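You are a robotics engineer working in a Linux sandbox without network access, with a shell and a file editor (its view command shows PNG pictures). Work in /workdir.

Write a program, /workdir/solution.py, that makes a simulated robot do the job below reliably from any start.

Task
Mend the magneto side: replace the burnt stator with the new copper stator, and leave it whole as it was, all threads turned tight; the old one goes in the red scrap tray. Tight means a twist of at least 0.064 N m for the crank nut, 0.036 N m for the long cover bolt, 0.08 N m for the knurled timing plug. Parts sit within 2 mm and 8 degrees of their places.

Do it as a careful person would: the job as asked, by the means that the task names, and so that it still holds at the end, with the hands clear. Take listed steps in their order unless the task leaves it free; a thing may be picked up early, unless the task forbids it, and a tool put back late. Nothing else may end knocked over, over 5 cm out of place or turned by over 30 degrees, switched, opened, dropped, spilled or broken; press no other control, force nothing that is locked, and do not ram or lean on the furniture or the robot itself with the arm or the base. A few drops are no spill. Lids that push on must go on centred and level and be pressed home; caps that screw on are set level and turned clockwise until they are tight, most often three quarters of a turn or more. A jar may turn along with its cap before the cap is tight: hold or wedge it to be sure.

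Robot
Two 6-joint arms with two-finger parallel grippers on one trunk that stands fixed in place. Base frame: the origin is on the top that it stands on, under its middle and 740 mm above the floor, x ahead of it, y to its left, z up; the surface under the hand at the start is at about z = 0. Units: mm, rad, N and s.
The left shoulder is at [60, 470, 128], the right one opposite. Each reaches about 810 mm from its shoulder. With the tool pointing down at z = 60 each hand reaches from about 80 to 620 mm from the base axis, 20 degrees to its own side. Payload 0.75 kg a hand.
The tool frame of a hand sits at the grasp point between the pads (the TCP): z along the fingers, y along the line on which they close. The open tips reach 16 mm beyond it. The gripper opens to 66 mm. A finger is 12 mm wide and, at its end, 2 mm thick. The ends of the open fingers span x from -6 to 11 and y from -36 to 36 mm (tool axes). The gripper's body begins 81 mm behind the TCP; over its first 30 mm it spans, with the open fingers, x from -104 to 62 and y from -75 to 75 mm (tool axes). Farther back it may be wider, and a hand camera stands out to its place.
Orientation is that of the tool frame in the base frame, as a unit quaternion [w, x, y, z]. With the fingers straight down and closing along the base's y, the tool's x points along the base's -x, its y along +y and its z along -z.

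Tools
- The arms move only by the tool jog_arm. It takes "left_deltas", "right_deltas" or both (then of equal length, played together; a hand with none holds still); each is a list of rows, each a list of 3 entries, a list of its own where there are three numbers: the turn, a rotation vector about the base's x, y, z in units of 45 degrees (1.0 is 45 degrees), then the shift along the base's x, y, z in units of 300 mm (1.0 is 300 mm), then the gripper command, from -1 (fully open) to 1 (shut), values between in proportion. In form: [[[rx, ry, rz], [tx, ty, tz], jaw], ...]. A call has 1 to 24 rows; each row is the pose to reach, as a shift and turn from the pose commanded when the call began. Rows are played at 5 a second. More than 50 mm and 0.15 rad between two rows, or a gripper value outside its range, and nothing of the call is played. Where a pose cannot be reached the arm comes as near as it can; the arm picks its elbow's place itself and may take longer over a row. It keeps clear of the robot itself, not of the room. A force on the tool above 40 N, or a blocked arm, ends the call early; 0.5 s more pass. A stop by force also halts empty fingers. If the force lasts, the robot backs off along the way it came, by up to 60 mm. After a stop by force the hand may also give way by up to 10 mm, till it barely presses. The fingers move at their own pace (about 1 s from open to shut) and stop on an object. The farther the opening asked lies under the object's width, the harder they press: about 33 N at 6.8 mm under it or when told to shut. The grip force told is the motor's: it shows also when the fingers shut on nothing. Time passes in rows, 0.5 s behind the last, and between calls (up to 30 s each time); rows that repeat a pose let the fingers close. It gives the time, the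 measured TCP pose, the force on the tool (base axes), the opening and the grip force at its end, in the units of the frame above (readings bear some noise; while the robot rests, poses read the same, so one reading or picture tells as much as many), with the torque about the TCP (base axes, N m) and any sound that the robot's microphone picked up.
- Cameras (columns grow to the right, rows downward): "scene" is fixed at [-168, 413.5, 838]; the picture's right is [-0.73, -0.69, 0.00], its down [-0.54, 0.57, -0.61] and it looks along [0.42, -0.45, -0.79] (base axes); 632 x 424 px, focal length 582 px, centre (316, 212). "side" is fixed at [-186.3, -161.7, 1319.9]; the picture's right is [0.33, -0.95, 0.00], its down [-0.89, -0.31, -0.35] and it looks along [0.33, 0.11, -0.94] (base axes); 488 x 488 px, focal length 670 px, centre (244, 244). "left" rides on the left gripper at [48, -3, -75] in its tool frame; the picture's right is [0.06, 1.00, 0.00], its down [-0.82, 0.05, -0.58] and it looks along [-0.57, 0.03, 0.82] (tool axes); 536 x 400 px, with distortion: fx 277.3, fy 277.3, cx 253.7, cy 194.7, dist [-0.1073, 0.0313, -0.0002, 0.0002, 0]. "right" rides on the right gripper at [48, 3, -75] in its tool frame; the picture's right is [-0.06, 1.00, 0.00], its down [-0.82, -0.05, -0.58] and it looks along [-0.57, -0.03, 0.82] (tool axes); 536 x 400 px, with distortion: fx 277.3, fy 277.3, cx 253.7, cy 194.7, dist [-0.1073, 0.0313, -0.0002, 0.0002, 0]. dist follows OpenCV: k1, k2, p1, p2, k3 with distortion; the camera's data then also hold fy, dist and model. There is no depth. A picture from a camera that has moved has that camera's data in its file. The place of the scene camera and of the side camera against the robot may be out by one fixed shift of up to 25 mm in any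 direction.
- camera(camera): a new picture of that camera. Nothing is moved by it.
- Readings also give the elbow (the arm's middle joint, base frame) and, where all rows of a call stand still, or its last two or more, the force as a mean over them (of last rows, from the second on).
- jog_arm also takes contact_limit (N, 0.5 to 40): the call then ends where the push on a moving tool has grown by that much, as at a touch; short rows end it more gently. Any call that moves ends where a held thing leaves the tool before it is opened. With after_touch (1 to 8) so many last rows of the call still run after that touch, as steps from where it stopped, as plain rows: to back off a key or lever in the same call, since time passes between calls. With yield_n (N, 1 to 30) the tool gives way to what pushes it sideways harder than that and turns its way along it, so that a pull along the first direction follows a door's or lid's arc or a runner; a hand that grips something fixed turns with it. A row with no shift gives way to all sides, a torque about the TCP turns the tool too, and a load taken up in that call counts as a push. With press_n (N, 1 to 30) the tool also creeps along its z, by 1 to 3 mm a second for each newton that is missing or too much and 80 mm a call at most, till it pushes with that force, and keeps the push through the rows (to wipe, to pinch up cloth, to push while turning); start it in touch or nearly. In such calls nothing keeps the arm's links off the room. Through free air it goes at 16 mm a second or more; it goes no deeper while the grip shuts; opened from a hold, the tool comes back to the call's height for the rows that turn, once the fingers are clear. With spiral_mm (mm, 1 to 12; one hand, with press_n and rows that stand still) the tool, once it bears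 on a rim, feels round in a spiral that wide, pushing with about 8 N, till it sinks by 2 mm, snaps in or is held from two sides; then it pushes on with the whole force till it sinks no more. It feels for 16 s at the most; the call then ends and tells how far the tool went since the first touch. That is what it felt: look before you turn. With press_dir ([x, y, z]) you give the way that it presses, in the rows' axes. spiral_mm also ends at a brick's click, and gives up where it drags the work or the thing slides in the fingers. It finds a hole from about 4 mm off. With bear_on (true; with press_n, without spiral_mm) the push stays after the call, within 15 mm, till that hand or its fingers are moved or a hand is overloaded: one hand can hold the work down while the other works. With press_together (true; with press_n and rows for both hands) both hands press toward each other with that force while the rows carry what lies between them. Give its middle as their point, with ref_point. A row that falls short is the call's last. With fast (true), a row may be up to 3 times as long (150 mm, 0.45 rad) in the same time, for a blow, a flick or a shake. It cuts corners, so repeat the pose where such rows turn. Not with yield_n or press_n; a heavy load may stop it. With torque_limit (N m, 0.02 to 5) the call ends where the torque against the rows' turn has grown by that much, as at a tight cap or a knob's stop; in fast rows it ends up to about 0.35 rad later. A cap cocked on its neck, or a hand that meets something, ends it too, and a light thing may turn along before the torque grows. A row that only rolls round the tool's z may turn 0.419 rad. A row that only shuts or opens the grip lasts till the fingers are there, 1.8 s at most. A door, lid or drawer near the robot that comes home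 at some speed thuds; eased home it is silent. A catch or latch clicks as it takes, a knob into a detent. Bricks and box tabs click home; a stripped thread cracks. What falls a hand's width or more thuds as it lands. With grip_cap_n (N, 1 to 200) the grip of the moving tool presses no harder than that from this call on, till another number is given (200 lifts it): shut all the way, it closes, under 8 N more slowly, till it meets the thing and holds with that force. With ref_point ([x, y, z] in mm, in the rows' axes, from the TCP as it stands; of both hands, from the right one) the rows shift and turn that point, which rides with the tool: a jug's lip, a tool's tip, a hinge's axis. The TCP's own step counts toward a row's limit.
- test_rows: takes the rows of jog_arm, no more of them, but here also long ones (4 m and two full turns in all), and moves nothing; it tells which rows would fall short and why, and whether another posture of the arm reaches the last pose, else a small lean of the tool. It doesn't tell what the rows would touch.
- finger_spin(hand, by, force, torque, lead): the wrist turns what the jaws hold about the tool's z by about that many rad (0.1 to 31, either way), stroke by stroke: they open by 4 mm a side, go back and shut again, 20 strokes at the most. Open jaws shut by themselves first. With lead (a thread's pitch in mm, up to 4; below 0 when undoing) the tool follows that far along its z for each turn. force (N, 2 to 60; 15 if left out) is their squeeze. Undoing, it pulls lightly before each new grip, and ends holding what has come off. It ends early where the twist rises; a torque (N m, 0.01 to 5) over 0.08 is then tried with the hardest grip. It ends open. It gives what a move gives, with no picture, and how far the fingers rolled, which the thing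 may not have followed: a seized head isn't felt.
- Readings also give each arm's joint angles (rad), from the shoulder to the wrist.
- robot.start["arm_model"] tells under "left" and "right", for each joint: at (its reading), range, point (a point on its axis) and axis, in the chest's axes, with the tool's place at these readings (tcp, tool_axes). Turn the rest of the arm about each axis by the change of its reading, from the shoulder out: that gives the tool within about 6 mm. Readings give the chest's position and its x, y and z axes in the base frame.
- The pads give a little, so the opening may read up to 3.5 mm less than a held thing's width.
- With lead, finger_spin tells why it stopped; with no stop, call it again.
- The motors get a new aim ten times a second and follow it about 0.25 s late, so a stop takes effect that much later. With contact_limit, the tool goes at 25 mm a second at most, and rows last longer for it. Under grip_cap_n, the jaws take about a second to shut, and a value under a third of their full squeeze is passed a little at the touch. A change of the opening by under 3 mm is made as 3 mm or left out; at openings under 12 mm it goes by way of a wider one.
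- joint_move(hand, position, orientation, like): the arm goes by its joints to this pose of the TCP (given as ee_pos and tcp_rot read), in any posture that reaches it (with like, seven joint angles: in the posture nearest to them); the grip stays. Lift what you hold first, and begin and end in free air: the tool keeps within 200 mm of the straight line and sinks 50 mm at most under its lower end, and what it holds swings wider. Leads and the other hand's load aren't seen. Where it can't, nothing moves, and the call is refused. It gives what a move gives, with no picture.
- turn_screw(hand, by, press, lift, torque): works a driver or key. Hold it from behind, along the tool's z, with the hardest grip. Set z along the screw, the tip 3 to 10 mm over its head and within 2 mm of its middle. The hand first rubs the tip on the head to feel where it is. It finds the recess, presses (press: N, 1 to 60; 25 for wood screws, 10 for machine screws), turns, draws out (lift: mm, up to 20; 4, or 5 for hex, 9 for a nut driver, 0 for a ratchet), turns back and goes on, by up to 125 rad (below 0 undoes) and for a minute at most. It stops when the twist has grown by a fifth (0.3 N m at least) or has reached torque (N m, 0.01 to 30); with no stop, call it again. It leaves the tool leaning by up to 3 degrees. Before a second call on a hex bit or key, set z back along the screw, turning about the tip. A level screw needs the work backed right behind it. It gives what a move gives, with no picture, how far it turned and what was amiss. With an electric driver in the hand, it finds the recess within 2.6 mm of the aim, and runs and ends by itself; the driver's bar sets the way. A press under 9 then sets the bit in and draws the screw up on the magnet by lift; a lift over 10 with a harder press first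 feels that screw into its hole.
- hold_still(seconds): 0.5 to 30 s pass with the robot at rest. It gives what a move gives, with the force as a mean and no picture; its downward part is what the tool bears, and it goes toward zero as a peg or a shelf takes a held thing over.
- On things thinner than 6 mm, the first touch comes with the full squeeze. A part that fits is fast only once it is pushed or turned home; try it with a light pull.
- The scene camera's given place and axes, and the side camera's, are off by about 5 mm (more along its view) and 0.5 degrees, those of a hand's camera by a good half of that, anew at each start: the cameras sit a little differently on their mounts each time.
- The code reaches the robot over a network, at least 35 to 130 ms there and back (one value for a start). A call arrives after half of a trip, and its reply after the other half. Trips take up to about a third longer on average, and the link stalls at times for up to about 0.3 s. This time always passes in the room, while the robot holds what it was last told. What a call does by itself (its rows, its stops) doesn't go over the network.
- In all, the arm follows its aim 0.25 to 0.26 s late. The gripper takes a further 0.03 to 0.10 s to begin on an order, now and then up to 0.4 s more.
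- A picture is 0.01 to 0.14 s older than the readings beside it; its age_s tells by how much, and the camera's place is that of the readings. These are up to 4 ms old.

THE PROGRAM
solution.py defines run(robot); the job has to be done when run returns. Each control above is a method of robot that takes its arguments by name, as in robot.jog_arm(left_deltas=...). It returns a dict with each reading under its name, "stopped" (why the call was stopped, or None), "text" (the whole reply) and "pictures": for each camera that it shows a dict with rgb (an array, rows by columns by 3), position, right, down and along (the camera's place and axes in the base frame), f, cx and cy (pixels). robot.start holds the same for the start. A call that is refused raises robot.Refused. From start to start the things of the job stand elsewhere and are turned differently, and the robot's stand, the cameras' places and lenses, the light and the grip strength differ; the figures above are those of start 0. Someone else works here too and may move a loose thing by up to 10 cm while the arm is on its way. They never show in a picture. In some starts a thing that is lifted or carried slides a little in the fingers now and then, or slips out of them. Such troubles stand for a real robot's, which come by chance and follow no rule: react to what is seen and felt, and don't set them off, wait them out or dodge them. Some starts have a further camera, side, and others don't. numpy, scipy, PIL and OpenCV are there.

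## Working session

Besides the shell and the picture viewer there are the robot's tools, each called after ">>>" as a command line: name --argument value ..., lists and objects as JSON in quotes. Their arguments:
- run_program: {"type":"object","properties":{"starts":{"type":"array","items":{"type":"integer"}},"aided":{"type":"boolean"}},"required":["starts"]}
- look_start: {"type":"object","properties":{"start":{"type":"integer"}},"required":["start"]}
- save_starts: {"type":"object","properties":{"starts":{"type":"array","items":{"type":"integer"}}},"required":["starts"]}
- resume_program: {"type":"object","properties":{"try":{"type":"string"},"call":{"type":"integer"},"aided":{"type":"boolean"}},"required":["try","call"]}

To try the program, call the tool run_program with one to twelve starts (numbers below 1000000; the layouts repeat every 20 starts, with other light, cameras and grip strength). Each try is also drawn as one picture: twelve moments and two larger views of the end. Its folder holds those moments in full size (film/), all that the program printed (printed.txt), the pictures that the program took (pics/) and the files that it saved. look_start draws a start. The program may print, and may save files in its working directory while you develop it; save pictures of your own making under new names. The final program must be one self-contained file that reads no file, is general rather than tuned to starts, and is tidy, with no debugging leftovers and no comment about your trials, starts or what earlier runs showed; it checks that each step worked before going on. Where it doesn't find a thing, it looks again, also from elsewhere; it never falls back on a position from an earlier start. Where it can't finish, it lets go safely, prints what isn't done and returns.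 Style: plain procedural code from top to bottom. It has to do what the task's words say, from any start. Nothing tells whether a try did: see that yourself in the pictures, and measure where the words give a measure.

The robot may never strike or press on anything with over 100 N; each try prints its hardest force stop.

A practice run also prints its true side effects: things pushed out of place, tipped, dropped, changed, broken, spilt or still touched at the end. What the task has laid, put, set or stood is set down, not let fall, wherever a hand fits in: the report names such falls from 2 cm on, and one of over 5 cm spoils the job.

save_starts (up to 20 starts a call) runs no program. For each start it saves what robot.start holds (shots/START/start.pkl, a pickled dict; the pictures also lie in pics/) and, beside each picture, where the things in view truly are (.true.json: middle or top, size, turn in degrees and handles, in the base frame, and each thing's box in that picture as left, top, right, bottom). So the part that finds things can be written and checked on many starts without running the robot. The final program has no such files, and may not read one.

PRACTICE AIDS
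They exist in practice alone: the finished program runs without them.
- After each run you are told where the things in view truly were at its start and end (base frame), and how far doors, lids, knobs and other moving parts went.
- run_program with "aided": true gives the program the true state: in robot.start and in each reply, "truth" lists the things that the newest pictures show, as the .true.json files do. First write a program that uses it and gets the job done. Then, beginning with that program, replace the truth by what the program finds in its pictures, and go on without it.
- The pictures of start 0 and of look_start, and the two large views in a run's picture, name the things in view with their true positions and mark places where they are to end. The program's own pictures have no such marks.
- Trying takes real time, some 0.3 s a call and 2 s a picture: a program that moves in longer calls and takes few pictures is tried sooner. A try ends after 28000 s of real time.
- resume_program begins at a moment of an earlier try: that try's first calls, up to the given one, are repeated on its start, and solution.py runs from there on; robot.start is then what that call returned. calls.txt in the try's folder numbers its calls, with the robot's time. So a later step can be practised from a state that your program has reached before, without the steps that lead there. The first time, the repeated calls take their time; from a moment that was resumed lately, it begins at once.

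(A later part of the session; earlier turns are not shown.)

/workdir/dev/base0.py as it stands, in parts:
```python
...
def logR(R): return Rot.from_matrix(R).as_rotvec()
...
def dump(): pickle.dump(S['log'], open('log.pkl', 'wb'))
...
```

View /tmp/m0.png

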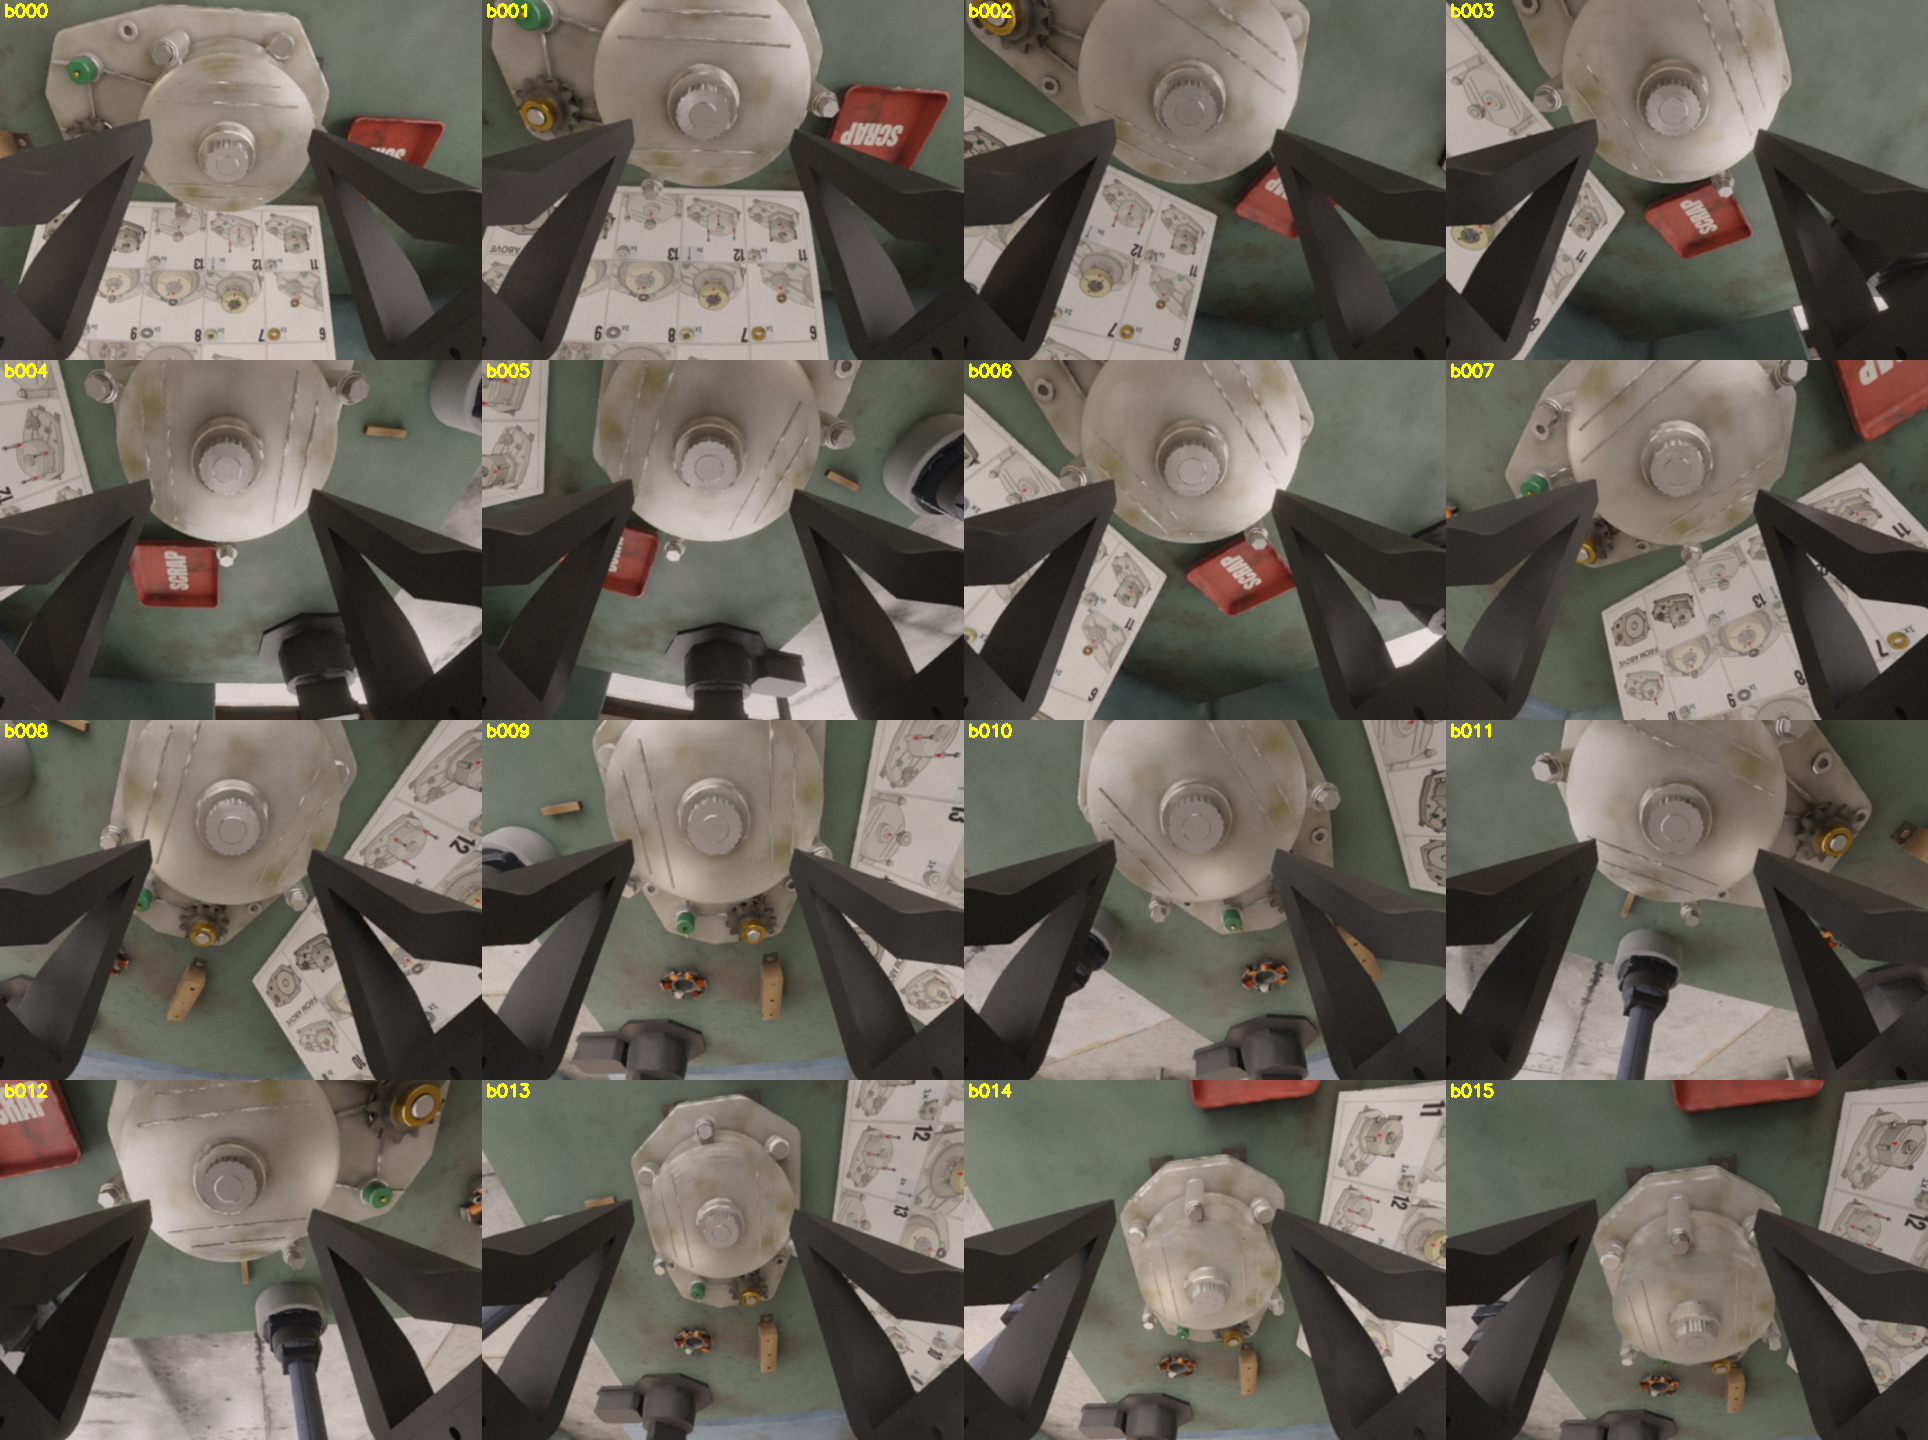

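View /tmp/m1.png

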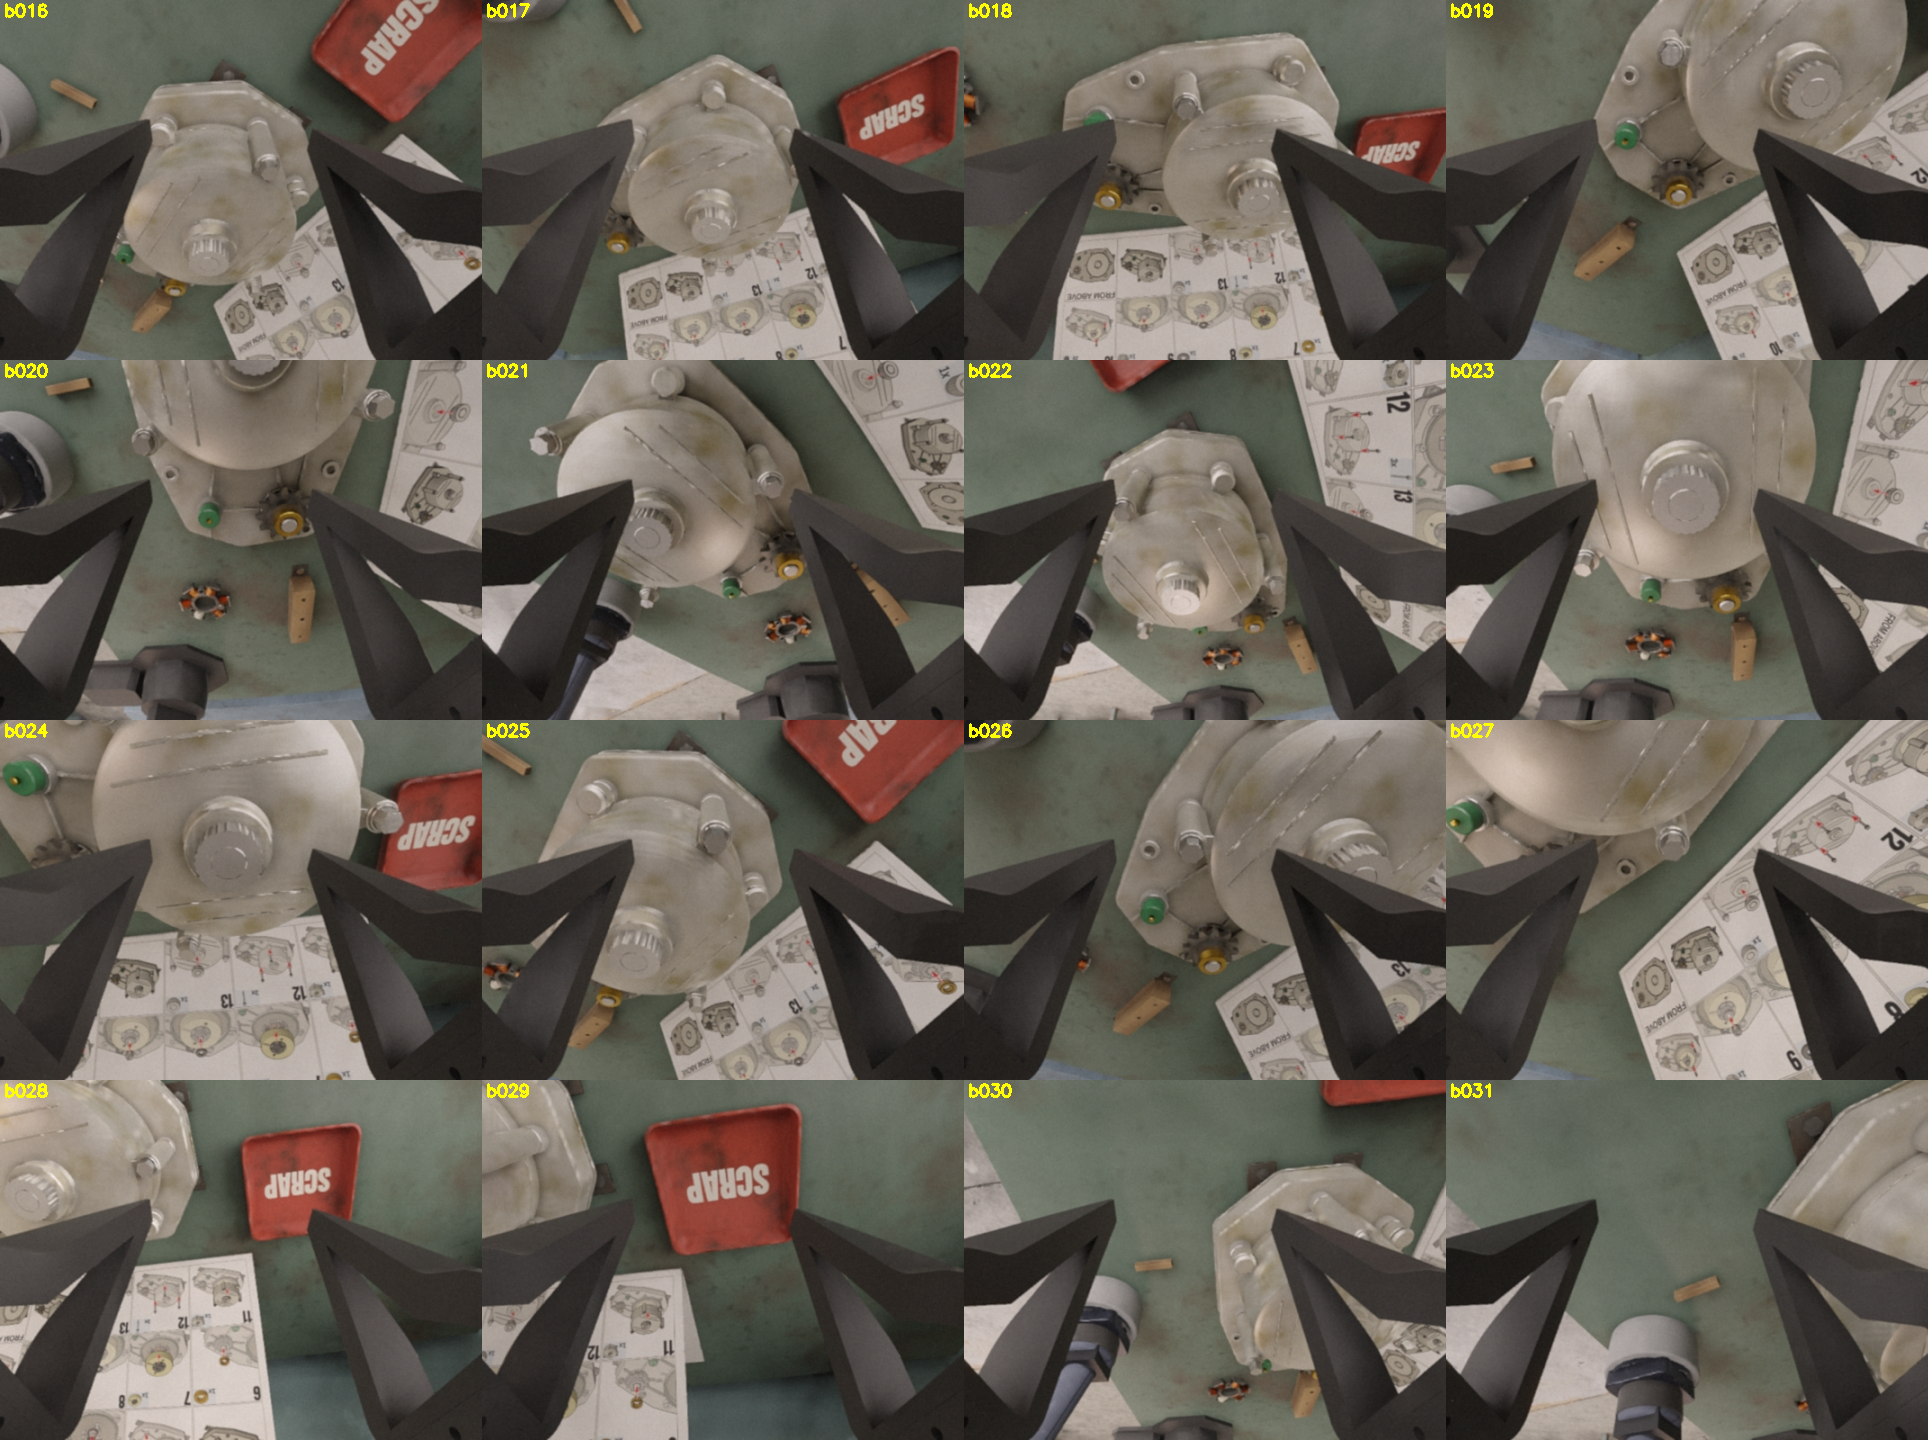

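View /tmp/m2.png

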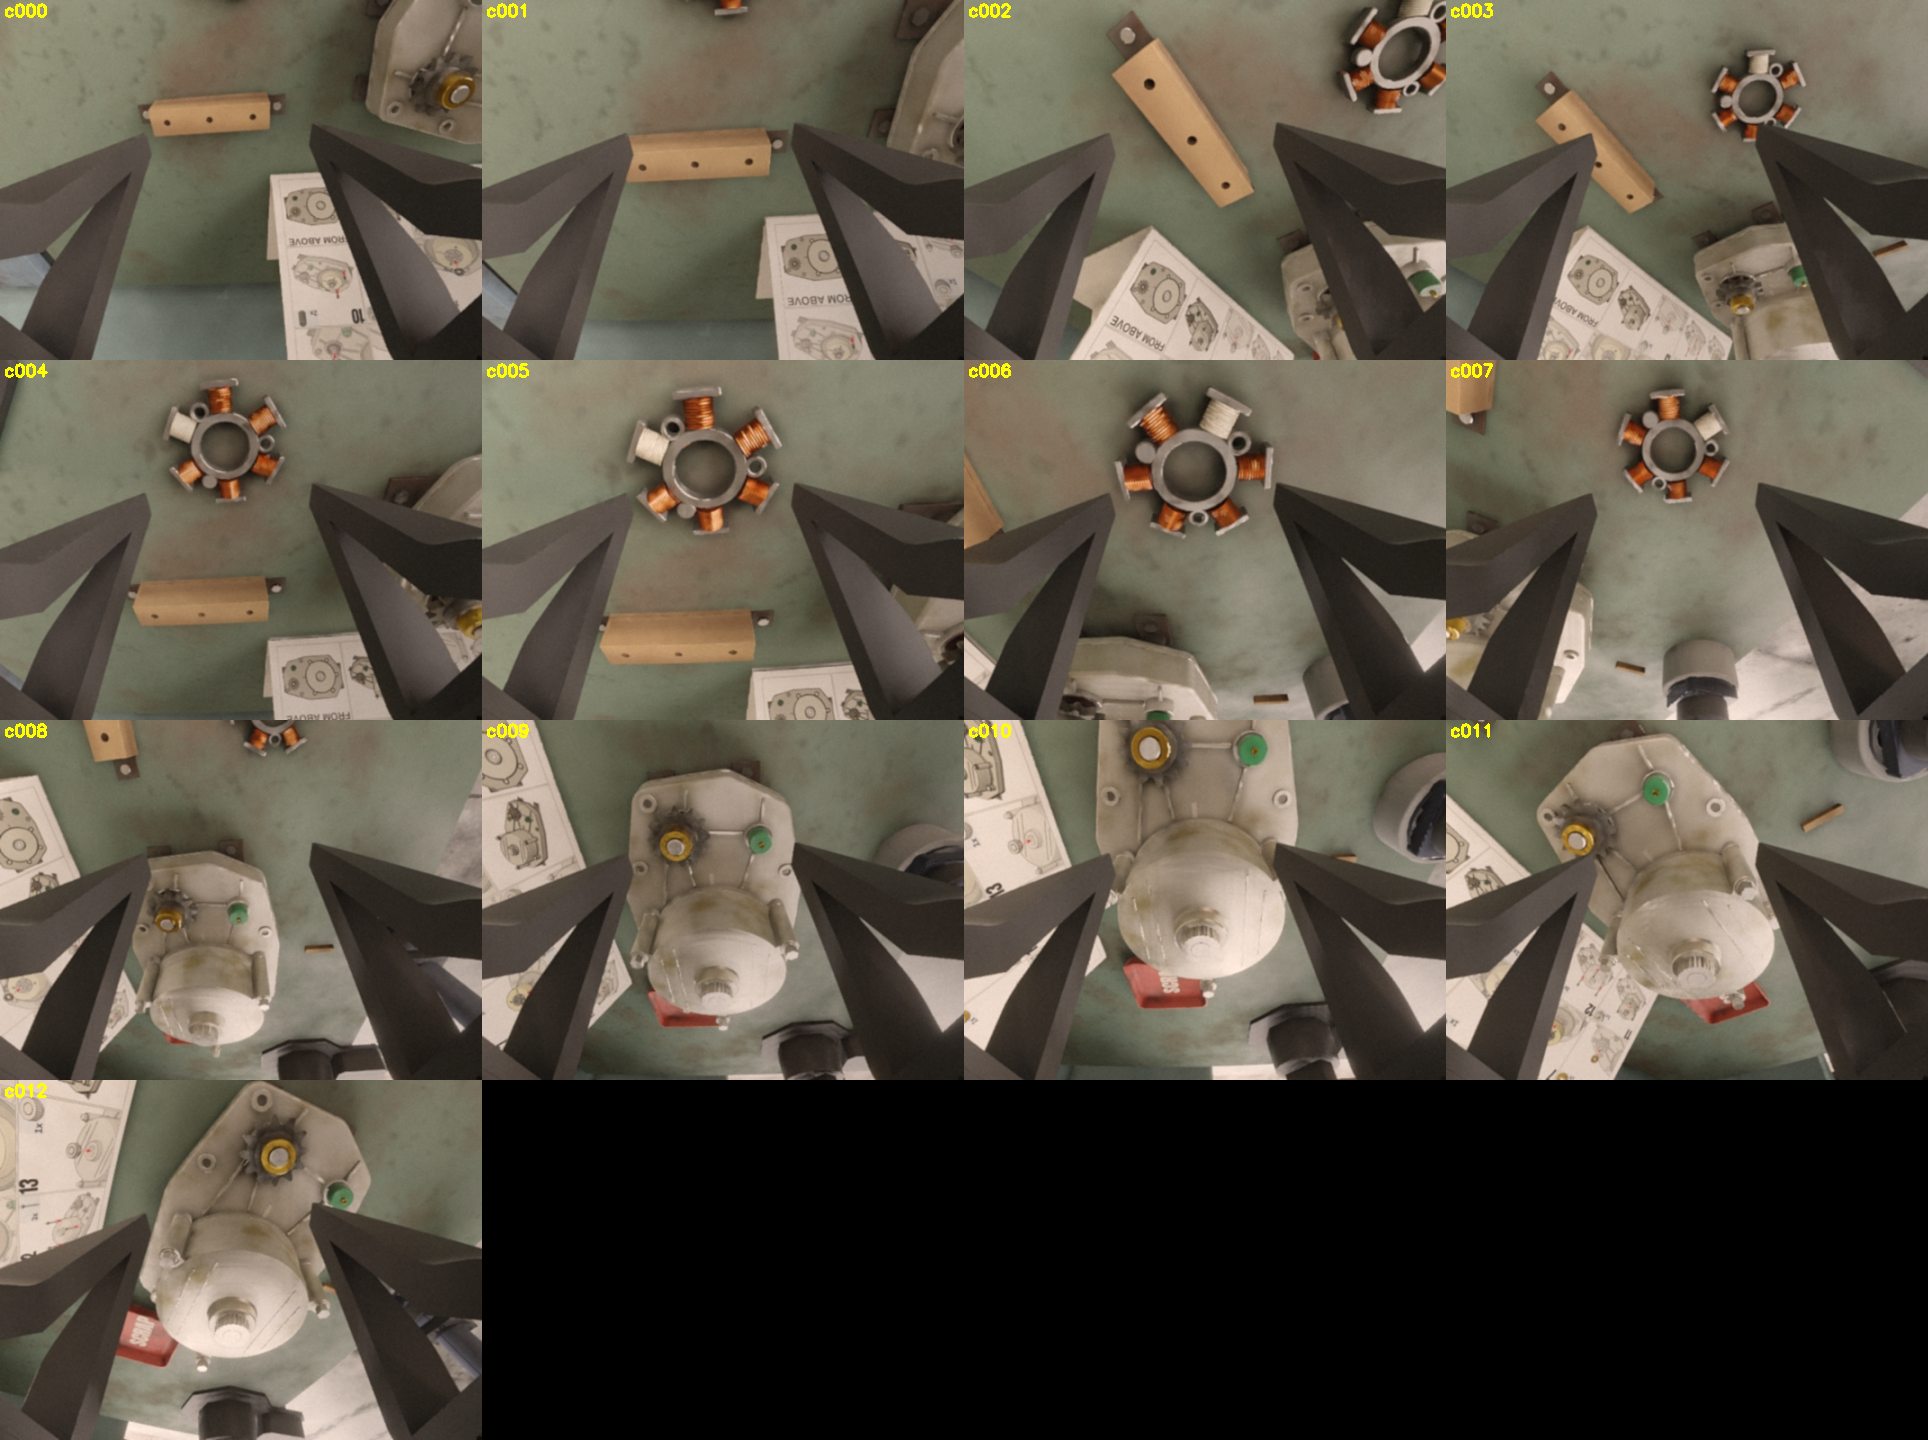

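```bash
cd /workdir; cat > dev/sfm.py <<'EOF'
exec(open('/workdir/dev/base0.py').read())
import glob, sys, scipy.sparse as sp, scipy.sparse.linalg as spl
def camRT(d):
    R = np.array([d['right'], d['down'], d['along']]).T
    u, _, vt = np.linalg.svd(R); return u @ vt, np.array(d['position'], float)
def Kd(d): return np.array([[d['f'], 0, d['cx']], [0, d.get('fy', d['f']), d['cy']], [0, 0, 1.]]), np.array(d.get('dist', np.zeros(5)), float)
def undist(d, uv):
    K, D = Kd(d)
    return cv2.undistortPointsIter(np.asarray(uv, float).reshape(-1, 1, 2), K, D, None, None, (3, 30, 1e-8)).reshape(-1, 2)
def fingermask(ds):
    g = np.array([cv2.GaussianBlur(d['rgb'].astype(np.float32), (0, 0), 1) for d in ds])
    dark = (g.max(3) < 105) & (g[..., 1] - g[..., 0] < 4)
    m = (dark.mean(0) > 0.8).astype(np.uint8)
    return cv2.dilate(m, np.ones((13, 13), np.uint8))
def feats(d, mask):
    g = cv2.cvtColor(d['rgb'], cv2.COLOR_RGB2GRAY)
    g = cv2.createCLAHE(3, (6, 6)).apply(cv2.GaussianBlur(g, (0, 0), 0.6))
    s = cv2.SIFT_create(2000, contrastThreshold=0.015, enable_precise_upscale=True)
    k, de = s.detectAndCompute(g, (1 - mask) * 255)
    de = np.sqrt(de / de.sum(1, keepdims=True))
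    uv = np.array([a.pt for a in k])
    return uv, undist(d, uv), de.astype(np.float32), np.array([a.size for a in k])
def skew(v):
    return np.array([[0, -v[2], v[1]], [v[2], 0, -v[0]], [-v[1], v[0], 0]])
def match(fa, fb, Ta, Tb, tol):
    da = np.c_[fa[1], np.ones(len(fa[1]))] @ Ta[0].T; db = np.c_[fb[1], np.ones(len(fb[1]))] @ Tb[0].T
    da /= np.linalg.norm(da, axis=1)[:, None]; db /= np.linalg.norm(db, axis=1)[:, None]
    sim = fa[2] @ fb[2].T
    j = sim.argmax(1); i = np.arange(len(j)); best = sim[i, j]
    mutual = sim.argmax(0)[j] == i
    s2 = sim.copy(); near = np.linalg.norm(fb[0][j][:, None] - fb[0][None], axis=2) < 3; s2[near] = -1
    d1 = np.sqrt(np.maximum(0, 2 - 2 * best)); d2 = np.sqrt(2 - 2 * s2.max(1))
    ok = mutual & (d1 < 0.8 * d2)
    i = i[ok]; j = j[ok]
    b = Tb[1] - Ta[1]; n = np.cross(da[i], db[j]); 
    L = np.linalg.norm(b)
    if L > 15:
        na = np.cross(b / L, da[i]); na /= np.linalg.norm(na, axis=1)[:, None]
        ok = np.abs((na * db[j]).sum(1)) < tol + (3 if tol>0.02 else 0.3) / L
    else: ok = np.linalg.norm(n, axis=1) < 0.2
    return i[ok], j[ok]
def triang(Ts, xs):
    A = np.zeros((3, 3)); b = np.zeros(3)
    for (R, t), x in zip(Ts, xs):
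        v = R @ np.r_[x, 1]; v /= np.linalg.norm(v); P = np.eye(3) - np.outer(v, v); A += P; b += P @ t
    return np.linalg.solve(A + 1e-9 * np.eye(3), b), np.linalg.eigvalsh(A)[0]
def ba(Rs, ts, X, ci, pi, x, w, R0, t0, iters=15, c=0.7, f=277., sp_=6., sr=0.06):
    nc, npt = len(Rs), len(X); lam = 1e-4
    def res(Rs, ts, X):
        P = np.einsum('nji,nj->ni', Rs[ci], X[pi] - ts[ci]); return P, (P[:, :2] / P[:, 2:] - x) * f * w[:, None]
    def pri(Rs, ts): return np.c_[Rot.from_matrix(np.einsum('nij,nkj->nik', Rs, R0)).as_rotvec() / sr, (ts - t0) / sp_] * 0.3
    def cost(Rs, ts, X):
        P, r = res(Rs, ts, X); return (c * c * np.log1p((r ** 2).sum(1) / c / c)).sum() + (pri(Rs, ts) ** 2).sum()
    cur = cost(Rs, ts, X)
    for it in range(iters):
        P, r = res(Rs, ts, X); W = np.sqrt(1 / (1 + (r ** 2).sum(1) / c / c))
        Jp = np.zeros((len(P), 2, 3)); Jp[:, 0, 0] = Jp[:, 1, 1] = 1 / P[:, 2]; Jp[:, :, 2] = -P[:, :2] / P[:, 2:] ** 2
        Jp *= (f * w * W)[:, None, None]
        JX = np.einsum('nab,ncb->nac', Jp, Rs[ci]); d = X[pi] - ts[ci]
        Jc = np.concatenate([np.cross(JX, d[:, None, :]), -JX], 2)
        n = len(P); rows = np.arange(2 * n).reshape(n, 2, 1)
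        A = sp.csr_matrix((Jc.ravel(), (np.broadcast_to(rows, Jc.shape).ravel(), np.broadcast_to((ci[:, None] * 6 + np.arange(6))[:, None], Jc.shape).ravel())), shape=(2 * n, 6 * nc))
        B = sp.csr_matrix((JX.ravel(), (np.broadcast_to(rows, JX.shape).ravel(), np.broadcast_to((pi[:, None] * 3 + np.arange(3))[:, None], JX.shape).ravel())), shape=(2 * n, 3 * npt))
        rr = (r * W[:, None]).ravel(); pw = np.tile(np.r_[[0.3 / sr] * 3, [0.3 / sp_] * 3], nc)
        U = (A.T @ A).toarray() + np.diag(pw ** 2); Wm = A.T @ B
        V = np.zeros((npt, 3, 3)); np.add.at(V, pi, np.einsum('nai,naj->nij', JX, JX))
        ga = A.T @ rr + pw * pri(Rs, ts).ravel(); gb = B.T @ rr
        for k in range(8):
            Vi = np.linalg.inv(V * (1 + lam * np.eye(3)) + 1e-6 * np.eye(3))
            Vs = sp.bsr_matrix((Vi, np.arange(npt), np.arange(npt + 1)))
            Y = Wm @ Vs
            da = -np.linalg.solve(U + lam * np.diag(np.diag(U)) - (Y @ Wm.T).toarray(), ga - Y @ gb)
            db = -Vs @ (gb + Wm.T @ da); da = da.reshape(-1, 6)
            R2 = Rot.from_rotvec(da[:, :3]).as_matrix() @ Rs; t2 = ts + da[:, 3:]; X2 = X + db.reshape(-1, 3)
            new = cost(R2, t2, X2)
            if new < cur: Rs, ts, X, cur = R2, t2, X2, new; lam /= 5; break
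            lam *= 10
    return Rs, ts, X, np.linalg.norm(res(Rs, ts, X)[1], axis=1)
def sfm(files, rounds=((0.08, 6., 14), (0.012, 1.5, 3), (0.006, 0.6, 1.5))):
    ds = [pickle.load(open(f, 'rb')) for f in files]
    masks = {c: fingermask([d for d in ds if d['cam'] == c]) for c in set(d['cam'] for d in ds)}
    F = [feats(d, masks[d['cam']]) for d in ds]
    T0 = [camRT(d) for d in ds]; R0 = np.array([t[0] for t in T0]); t0 = np.array([t[1] for t in T0]); Rs, ts = R0.copy(), t0.copy()
    for tol, c, cut in rounds:
        T = list(zip(Rs, ts)); par = {}
        def find(a):
            while par.setdefault(a, a) != a: par[a] = par[par[a]]; a = par[a]
            return a
        for a in range(len(ds)):
            for b in range(a + 1, len(ds)):
                if T[a][0][:, 2] @ T[b][0][:, 2] < 0.45: continue
                i, j = match(F[a], F[b], T[a], T[b], tol)
                if len(i) < 10: continue
                if tol > 0.02:
                    E, m = cv2.findEssentialMat(F[a][1][i], F[b][1][j], np.eye(3), cv2.RANSAC, 0.999, 1.2 / 277)
                    if m is None or m.sum() < 10: continue
                    i = i[m.ravel() > 0]; j = j[m.ravel() > 0]
                for u, v in zip(i, j): par[find((a, u))] = find((b, v))
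        tr = {}
        for k in par: tr.setdefault(find(k), []).append(k)
        X = []; ci = []; pi = []; x = []; w = []
        for t in tr.values():
            cams = [a for a, u in t]
            t = [(a, u) for a, u in t if cams.count(a) == 1]
            if len(t) < 3: continue
            P, e = triang([T[a] for a, u in t], [F[a][1][u] for a, u in t])
            if e < 0.003 or P[2] > 300 or P[2] < -60: continue
            Q = np.array([T[a][0].T @ (P - T[a][1]) for a, u in t])
            if Q[:, 2].min() < 40: continue
            err = np.linalg.norm(Q[:, :2] / Q[:, 2:] - [F[a][1][u] for a, u in t], axis=1) * 277
            if np.median(err) > cut: continue
            for a, u in t: ci.append(a); pi.append(len(X)); x.append(F[a][1][u]); w.append(1 / max(1, F[a][3][u] / 4) ** 0.7)
            X.append(P)
        X, ci, pi, x, w = map(np.array, (X, ci, pi, x, w))
        for cc in (c, 0.5):
            Rs, ts, X, e = ba(Rs, ts, X, ci, pi, x, w, R0, t0, c=cc, iters=12)
        print('points', len(X), 'obs', len(ci), 'median err', np.median(e), flush=True)
    n = np.bincount(ci[e < 1], minlength=len(ds))
    return ds, Rs, ts, X, n, (ci, pi, x, e)
if __name__ == '__main__':
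    files = sorted(sum([glob.glob(a) for a in sys.argv[2:]], []))
    ds, Rs, ts, X, n, obs = sfm(files)
    pickle.dump((files, Rs, ts, X, n, obs), open(sys.argv[1], 'wb'))
    for f, d, R, t, k in zip(files, ds, Rs, ts, n):
        R0, t0 = camRT(d); print(f[-8:-4], k, t - t0, np.degrees(logR(R @ R0.T)))
EOF
time python3 dev/sfm.py /tmp/s3.pkl 'runs/003_start8/[abc]0*.pkl'
```

```text
points 2243 obs 37694 median err 0.3516337851230673
Still running in the background as job /tmp/bash_jobs.1000/48f6f6800bf1 (pid 1188).
```

```bash
cat /tmp/bash_jobs.1000/48f6f6800bf1/stdout /tmp/bash_jobs.1000/48f6f6800bf1/stderr; cat /tmp/bash_jobs.1000/48f6f6800bf1/rc; top -bn1 | head -15
```

```text
points 2243 obs 37694 median err 0.3516337851230673
top - 23:34:37 up 29 min,  0 users,  load average: 2.13, 1.93, 1.23
Tasks: 83 total, 2 running, 81 sleep, 0 d-sleep, 0 stopped, 0 zombie
%Cpu(s): 95.0 us,  5.0 sy,  0.0 ni,  0.0 id,  0.0 wa,  0.0 hi,  0.0 si,  0.0 st 
MiB Mem :   3984.7 total,   3372.9 free,    669.1 used,    133.5 buff/cache     
MiB Swap:      0.0 total,      0.0 free,      0.0 used.   3315.7 avail Mem 

  PID USER      PR  NI    VIRT    RES    SHR S  %CPU  %MEM     TIME+ COMMAND
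 1191 agent     20   0  895228 443820  54504 R 193.6  10.9  27:32.62 python3.13
    1 root      10 -10   64676  12584   9888 S   0.0   0.3   0:04.77 process_a+
    2 root      20   0       0      0      0 S   0.0   0.0   0:00.00 kthreadd
    3 root      20   0       0      0      0 S   0.0   0.0   0:00.00 pool_work+
    4 root       0 -20       0      0      0 I   0.0   0.0   0:00.00 kworker/R+
    5 root       0 -20       0      0      0 I   0.0   0.0   0:00.00 kworker/R+
    6 root       0 -20       0      0      0 I   0.0   0.0   0:00.00 kworker/R+
    7 root       0 -20       0      0      0 I   0.0   0.0   0:00.00 kworker/R+cat: /tmp/bash_jobs.1000/48f6f6800bf1/rc: No such file or directory
```

```bash
cd /workdir; kill -- -$(cat /tmp/bash_jobs.1000/48f6f6800bf1/pid); python3 - <<'EOF'
s=open('dev/sfm.py').read()
a=s.index("    sim = fa[2] @ fb[2].T"); b=s.index("    b = Tb[1] - Ta[1]")
s=s[:a]+'''    key = (id(fa), id(fb))
    if key not in CACHE:
        sim = fa[2] @ fb[2].T
        j = sim.argmax(1); i = np.arange(len(j)); best = sim[i, j]
        mutual = best >= sim.max(0)[j]
        sim[i, j] = -1
        d1 = np.sqrt(np.maximum(0, 2 - 2 * best)); d2 = np.sqrt(np.maximum(0, 2 - 2 * sim.max(1)))
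        ok = mutual & (d1 < 0.82 * d2)
        CACHE[key] = i[ok], j[ok]
    i, j = CACHE[key]
'''+s[b:]
s=s.replace("def match(","CACHE = {}\ndef match(").replace("SIFT_create(2000","SIFT_create(1100")
s=s.replace("cv2.RANSAC, 0.999, 1.2 / 277)","cv2.USAC_FAST, 0.99, 1.2 / 277, 200)")
s=s.replace("        X = []; ci = []","        print('matched', time.time() - tt, flush=True)\n        X = []; ci = []").replace("    ds = [pickle.load","    tt = time.time(); CACHE.clear()\n    ds = [pickle.load").replace("np.median(e), flush","np.median(e), time.time() - tt, flush")
open('dev/sfm.py','w').write(s)
EOF
export OMP_NUM_THREADS=1 OPENBLAS_NUM_THREADS=1; time timeout 500 python3 dev/sfm.py /tmp/s3.pkl 'runs/003_start8/[abc]0*.pkl'
```

```text
matched 20.056761980056763
points 1559 obs 24945 median err 0.2924130310764534 24.35640287399292
matched 26.16945767402649
points 1265 obs 17704 median err 0.24052651075874631 33.658362865448
matched 35.50484323501587
points 1215 obs 17507 median err 0.2235074493894303 42.05177617073059
a000 188 [-0.49 -0.49  0.1 ] [-0.02 -0.01 -0.32]
a001 172 [-0.65 -0.7  -0.21] [ 0.01 -0.08 -0.31]
a002 158 [-0.77 -1.05 -0.03] [ 0.05 -0.06 -0.25]
a003 169 [-0.75 -0.73 -0.26] [ 0.01 -0.12 -0.31]
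a004 173 [-0.22 -0.45  0.34] [ 0.01  0.05 -0.34]
a005 176 [-0.4  -0.49  0.25] [-0.01 -0.01 -0.33]
a006 183 [-0.8  -0.27 -0.22] [ 0.01 -0.08 -0.38]
a007 173 [-0.72 -0.58 -0.39] [ 0.02 -0.08 -0.37]
a008 182 [-0.38 -0.49  0.12] [ 0.03  0.03 -0.32]
a009 172 [-0.19 -0.6  -0.24] [ 0.04 -0.06 -0.32]
a010 174 [-0.78 -0.78 -0.17] [ 0.   -0.05 -0.37]
a011 166 [-0.61 -0.51 -0.02] [-0.   -0.02 -0.35]
a012 161 [-0.53 -0.39 -0.16] [-0.01 -0.03 -0.34]
a013 159 [-0.58 -0.6  -0.25] [ 0.02 -0.04 -0.37]
a014 162 [-0.16 -0.65  0.26] [ 0.02  0.06 -0.37]
a015 163 [-0.36 -0.5   0.29] [ 0.02  0.03 -0.35]
a016 188 [-0.57 -0.59 -0.11] [ 0.01 -0.05 -0.33]
a017 162 [-0.79 -0.71 -0.14] [ 0.02 -0.08 -0.31]
a018 169 [-0.48 -0.28 -0.03] [-0.02 -0.07 -0.33]
a019 177 [-0.65 -0.59 -0.33] [ 0.05 -0.15 -0.3 ]
a020 182 [-0.29 -0.51  0.31] [ 0.04 -0.03 -0.31]
a021 202 [-0.66 -0.65 -0.26] [ 0.03 -0.09 -0.28]
a022 171 [-0.42 -0.33 -0.06] [-0.03 -0.02 -0.36]
a023 148 [ 0.08 -0.44  0.76] [-0.04  0.08 -0.36]
a024 161 [-0.56 -0.76 -0.2 ] [-0.03 -0.01 -0.37]
a025 155 [-0.25 -0.13  0.3 ] [-0.04  0.04 -0.4 ]
a026 158 [-0.43 -0.58  0.03] [-0.01 -0.02 -0.35]
a027 179 [-0.23 -0.46  0.36] [-0.    0.02 -0.34]
a028 183 [-0.21 -0.26  0.41] [-0.02  0.01 -0.35]
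a029 203 [-0.23  0.08  0.47] [-0.04  0.   -0.38]
a030 194 [-0.45  0.07  0.36] [-0.04 -0.06 -0.38]
a031 218 [-0.47 -0.2   0.28] [-0.03 -0.08 -0.34]
a032 182 [-0.44 -0.56 -0.04] [ 0.02 -0.02 -0.32]
a033 176 [-0.4  -0.33 -0.07] [-0.   -0.03 -0.33]
a034 163 [-0.21 -0.45  0.53] [-0.01 -0.02 -0.37]
a035 175 [-0.11  0.24  0.01] [-0.09 -0.06 -0.38]
a036 165 [-0.26 -0.26  0.68] [-0.02  0.03 -0.34]
a037 172 [-0.57 -0.4  -0.09] [-0.01 -0.05 -0.35]
a038 179 [-0.38 -0.26  0.1 ] [ 0.02  0.03 -0.34]
a039 198 [-0.39 -0.54  0.24] [ 0.02 -0.01 -0.32]
a040 208 [-0.8  -0.5  -0.16] [ 0.04  0.   -0.35]
a041 222 [-0.67 -0.4  -0.09] [ 0.06  0.01 -0.35]
a042 220 [-0.56 -0.58  0.1 ] [ 0.04  0.02 -0.32]
a043 183 [-0.39 -0.34  0.2 ] [ 0.02  0.01 -0.36]
a044 165 [-0.33 -0.46  0.17] [ 0.01 -0.   -0.35]
a045 149 [-0.01 -0.86  0.48] [ 0.01  0.08 -0.34]
a046 149 [ 0.06 -0.51  0.55] [-0.01  0.13 -0.36]
a047 163 [-0.58 -0.39  0.12] [-0.01 -0.01 -0.39]
a048 167 [-0.47 -0.23  0.29] [ 0.    0.01 -0.34]
a049 181 [-0.41 -0.27  0.2 ] [-0.03 -0.02 -0.34]
a050 186 [-0.6  -0.42 -0.12] [ 0.04 -0.12 -0.32]
a051 188 [-0.63 -0.21  0.15] [ 0.01 -0.04 -0.34]
a052 217 [-0.58 -0.59 -0.01] [ 0.05 -0.09 -0.29]
a053 211 [-0.59 -0.44  0.12] [ 0.03 -0.06 -0.31]
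a054 176 [-0.62 -0.27  0.02] [-0.01 -0.03 -0.33]
a055 187 [-0.47 -0.23 -0.12] [-0.03 -0.05 -0.35]
a056 175 [-0.41 -0.13  0.17] [-0.01  0.02 -0.38]
a057 166 [-0.64 -0.39 -0.22] [ 0.02 -0.04 -0.36]
a058 182 [-0.37 -0.29  0.05] [-0.02  0.02 -0.36]
a059 178 [-0.4  -0.26  0.02] [ 0.01 -0.05 -0.34]
a060 162 [-0.42 -0.59 -0.15] [-0.01 -0.01 -0.3 ]
a061 168 [-0.7  -0.29 -0.27] [-0.02 -0.07 -0.33]
a062 180 [-0.53 -0.35  0.02] [ 0.   -0.07 -0.35]
a063 176 [-0.18 -0.08  0.17] [-0.03  0.02 -0.36]
a064 194 [-0.39 -0.49  0.09] [-0.03 -0.03 -0.34]
a065 179 [-0.45 -0.22  0.02] [-0.02 -0.03 -0.35]
b000 153 [-0.47 -0.66  0.03] [-0.02 -0.02 -0.32]
b001 190 [-0.37  0.12 -0.02] [-0.    0.03 -0.35]
b002 108 [ 0.27 -0.83  0.41] [ 0.03  0.21 -0.4 ]
b003 75 [ 0.9  -0.94 -0.  ] [ 0.06  0.22 -0.51]
b004 60 [ 1.8  -1.63 -0.29] [ 0.14  0.36 -0.45]
b005 40 [ 1.87 -1.84 -0.67] [ 0.16  0.26 -0.2 ]
b006 100 [ 0.82 -2.06 -0.06] [ 0.2   0.21 -0.16]
b007 170 [-0.09  0.41 -0.29] [-0.09  0.03 -0.3 ]
b008 149 [-0.33  0.96 -0.7 ] [-0.18 -0.06 -0.33]
b009 152 [ 0.37  1.8  -1.14] [-0.33 -0.01 -0.35]
b010 83 [ 1.    2.5  -1.24] [-0.44  0.1  -0.23]
b011 15 [ 0.39  0.81 -1.7 ] [-0.35  0.09 -0.36]
b012 9 [ 3.49 -0.45 -3.93] [-0.29  0.68 -0.46]
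b013 144 [ 1.22  1.77 -0.45] [-0.23  0.07 -0.56]
b014 121 [1.39 0.51 1.19] [-0.14  0.12 -0.15]
b015 88 [0.45 1.01 1.6 ] [ 0.06  0.19 -0.29]
b016 111 [-0.86  0.98 -0.19] [-0.2  -0.09 -0.44]
b017 156 [-0.47  0.31  0.85] [-0.15  0.05 -0.55]
b018 204 [-1.09 -0.32 -0.09] [-0.06 -0.08 -0.33]
b019 136 [-1.04  1.47 -0.02] [-0.25 -0.03 -0.35]
b020 126 [-0.66  2.01 -1.1 ] [-0.43 -0.09 -0.16]
b021 90 [ 1.11  1.82 -1.44] [-0.36  0.14 -0.28]
b022 106 [ 1.58  1.29 -0.95] [-0.31 -0.01 -0.36]
b023 107 [-0.31  1.79 -0.78] [-0.21  0.01 -0.43]
b024 162 [-0.73 -0.   -0.59] [ 0.04 -0.01 -0.6 ]
b025 108 [-0.43  0.4   0.1 ] [-0.13 -0.01 -0.31]
b026 117 [-1.37  1.63 -1.24] [-0.22 -0.13 -0.43]
b027 175 [-0.89  1.76 -1.55] [-0.19 -0.07 -0.32]
b028 181 [ 0.29 -0.46 -0.43] [ 0.04 -0.18 -0.37]
b029 106 [0.17 0.62 0.19] [ 0.04  0.09 -0.43]
b030 40 [-0.2   0.94  0.3 ] [-0.28  0.02 -0.28]
b031 3 [ 1.31 -0.86  3.57] [ 0.5   1.04 -0.07]
c000 81 [ 2.51  1.52 -0.08] [-0.31 -0.75 -0.76]
c001 75 [ 0.96  1.83 -0.68] [-0.28 -0.8  -0.37]
c002 95 [ 1.7  -0.12 -1.44] [-0.62 -0.28 -0.15]
c003 134 [ 3.56 -0.65 -0.04] [-0.19 -0.45 -0.42]
c004 87 [0.23 1.47 0.04] [ 0.38 -0.68 -0.11]
c005 65 [-0.35  1.33  0.19] [ 0.49 -0.67  0.19]
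c006 27 [1.4  3.26 2.4 ] [-0.86 -0.17  0.34]
c007 27 [0.59 5.45 2.96] [-1.59 -1.03 -0.5 ]
c008 56 [ 3.62 -0.83 -0.08] [ 0.22 -0.45 -0.66]
c009 59 [ 0.97 -0.98  0.02] [ 0.09 -0.58 -0.87]
c010 62 [ 2.16 -0.73  0.38] [ 0.26 -0.28 -0.93]
c011 74 [0.92 0.64 1.53] [ 0.47 -0.48 -0.83]
c012 79 [2.47 0.94 0.68] [-0.27 -0.44 -1.05]
real	0m42.419s
user	0m44.541s
sys	0m0.451s
```

```bash
cd /workdir; cat > /tmp/t.py <<'EOF'
__name__='x'
exec(open('/workdir/dev/sfm.py').read())
files,Rs,ts,X,n,(ci,pi,x,e)=pickle.load(open('/tmp/s3.pkl','rb'))
good=np.bincount(pi[e<0.8],minlength=len(X))>=4
for nm,m in (('table',good&(np.abs(X[:,2])<12)&(X[:,0]<390)&(X[:,0]>0)),('cover',good&(np.abs(X[:,2]-120)<8)&(np.hypot(X[:,0]-245,X[:,1]-60)<60))):
    P=X[m]; w=np.ones(len(P))
    for i in range(20):
        A=np.c_[P[:,0]-245,P[:,1]-60,np.ones(len(P))]; c=np.linalg.lstsq(A*w[:,None],P[:,2]*w,rcond=None)[0]; r=P[:,2]-A@c; w=1/np.sqrt(1+r**2)
    print(nm,len(P),np.degrees(c[:2]),c[2],np.median(np.abs(r)))
def proj(d,R,t,P):
    K,D=Kd(d); Q=(np.atleast_2d(P)-t)@R
    return cv2.projectPoints(Q.astype(float),np.zeros(3),np.zeros(3),K,D)[0].reshape(-1,2)
def circ(c,r): a=np.linspace(0,2*np.pi,40); return np.c_[c[0]+r*np.cos(a),c[1]+r*np.sin(a),c[2]+0*a]
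ims=[]
for nm in ('b000','b009','b013','b020'):
    k=[i for i,f in enumerate(files) if nm in f][0]; d=pickle.load(open(files[k],'rb'))
    im=cv2.resize(d['rgb'][:,:,::-1],None,fx=2,fy=2,interpolation=cv2.INTER_CUBIC)
    for c,r in (((245,60,139),15),((316,22.5,124),7),((242,140,124),7),((177,18,124),7),((200,-65,78),9),((270,-72,86),12.5)):
        for p in proj(d,Rs[k],ts[k],circ(c,r)): cv2.circle(im,tuple(np.round(p*2+.5).astype(int)),1,(0,0,255),-1)
    ims.append(im[:560])
cv2.imwrite('/tmp/m0.png',np.vstack([np.hstack(ims[:2]),np.hstack(ims[2:])]))
EOF
python3 /tmp/t.py
```

```text
table 96 [-0.85 -0.72] 4.42106046935124 1.121964497381689
cover 8 [-0.45  2.67] 115.0605977183282 0.5590060394277927
```

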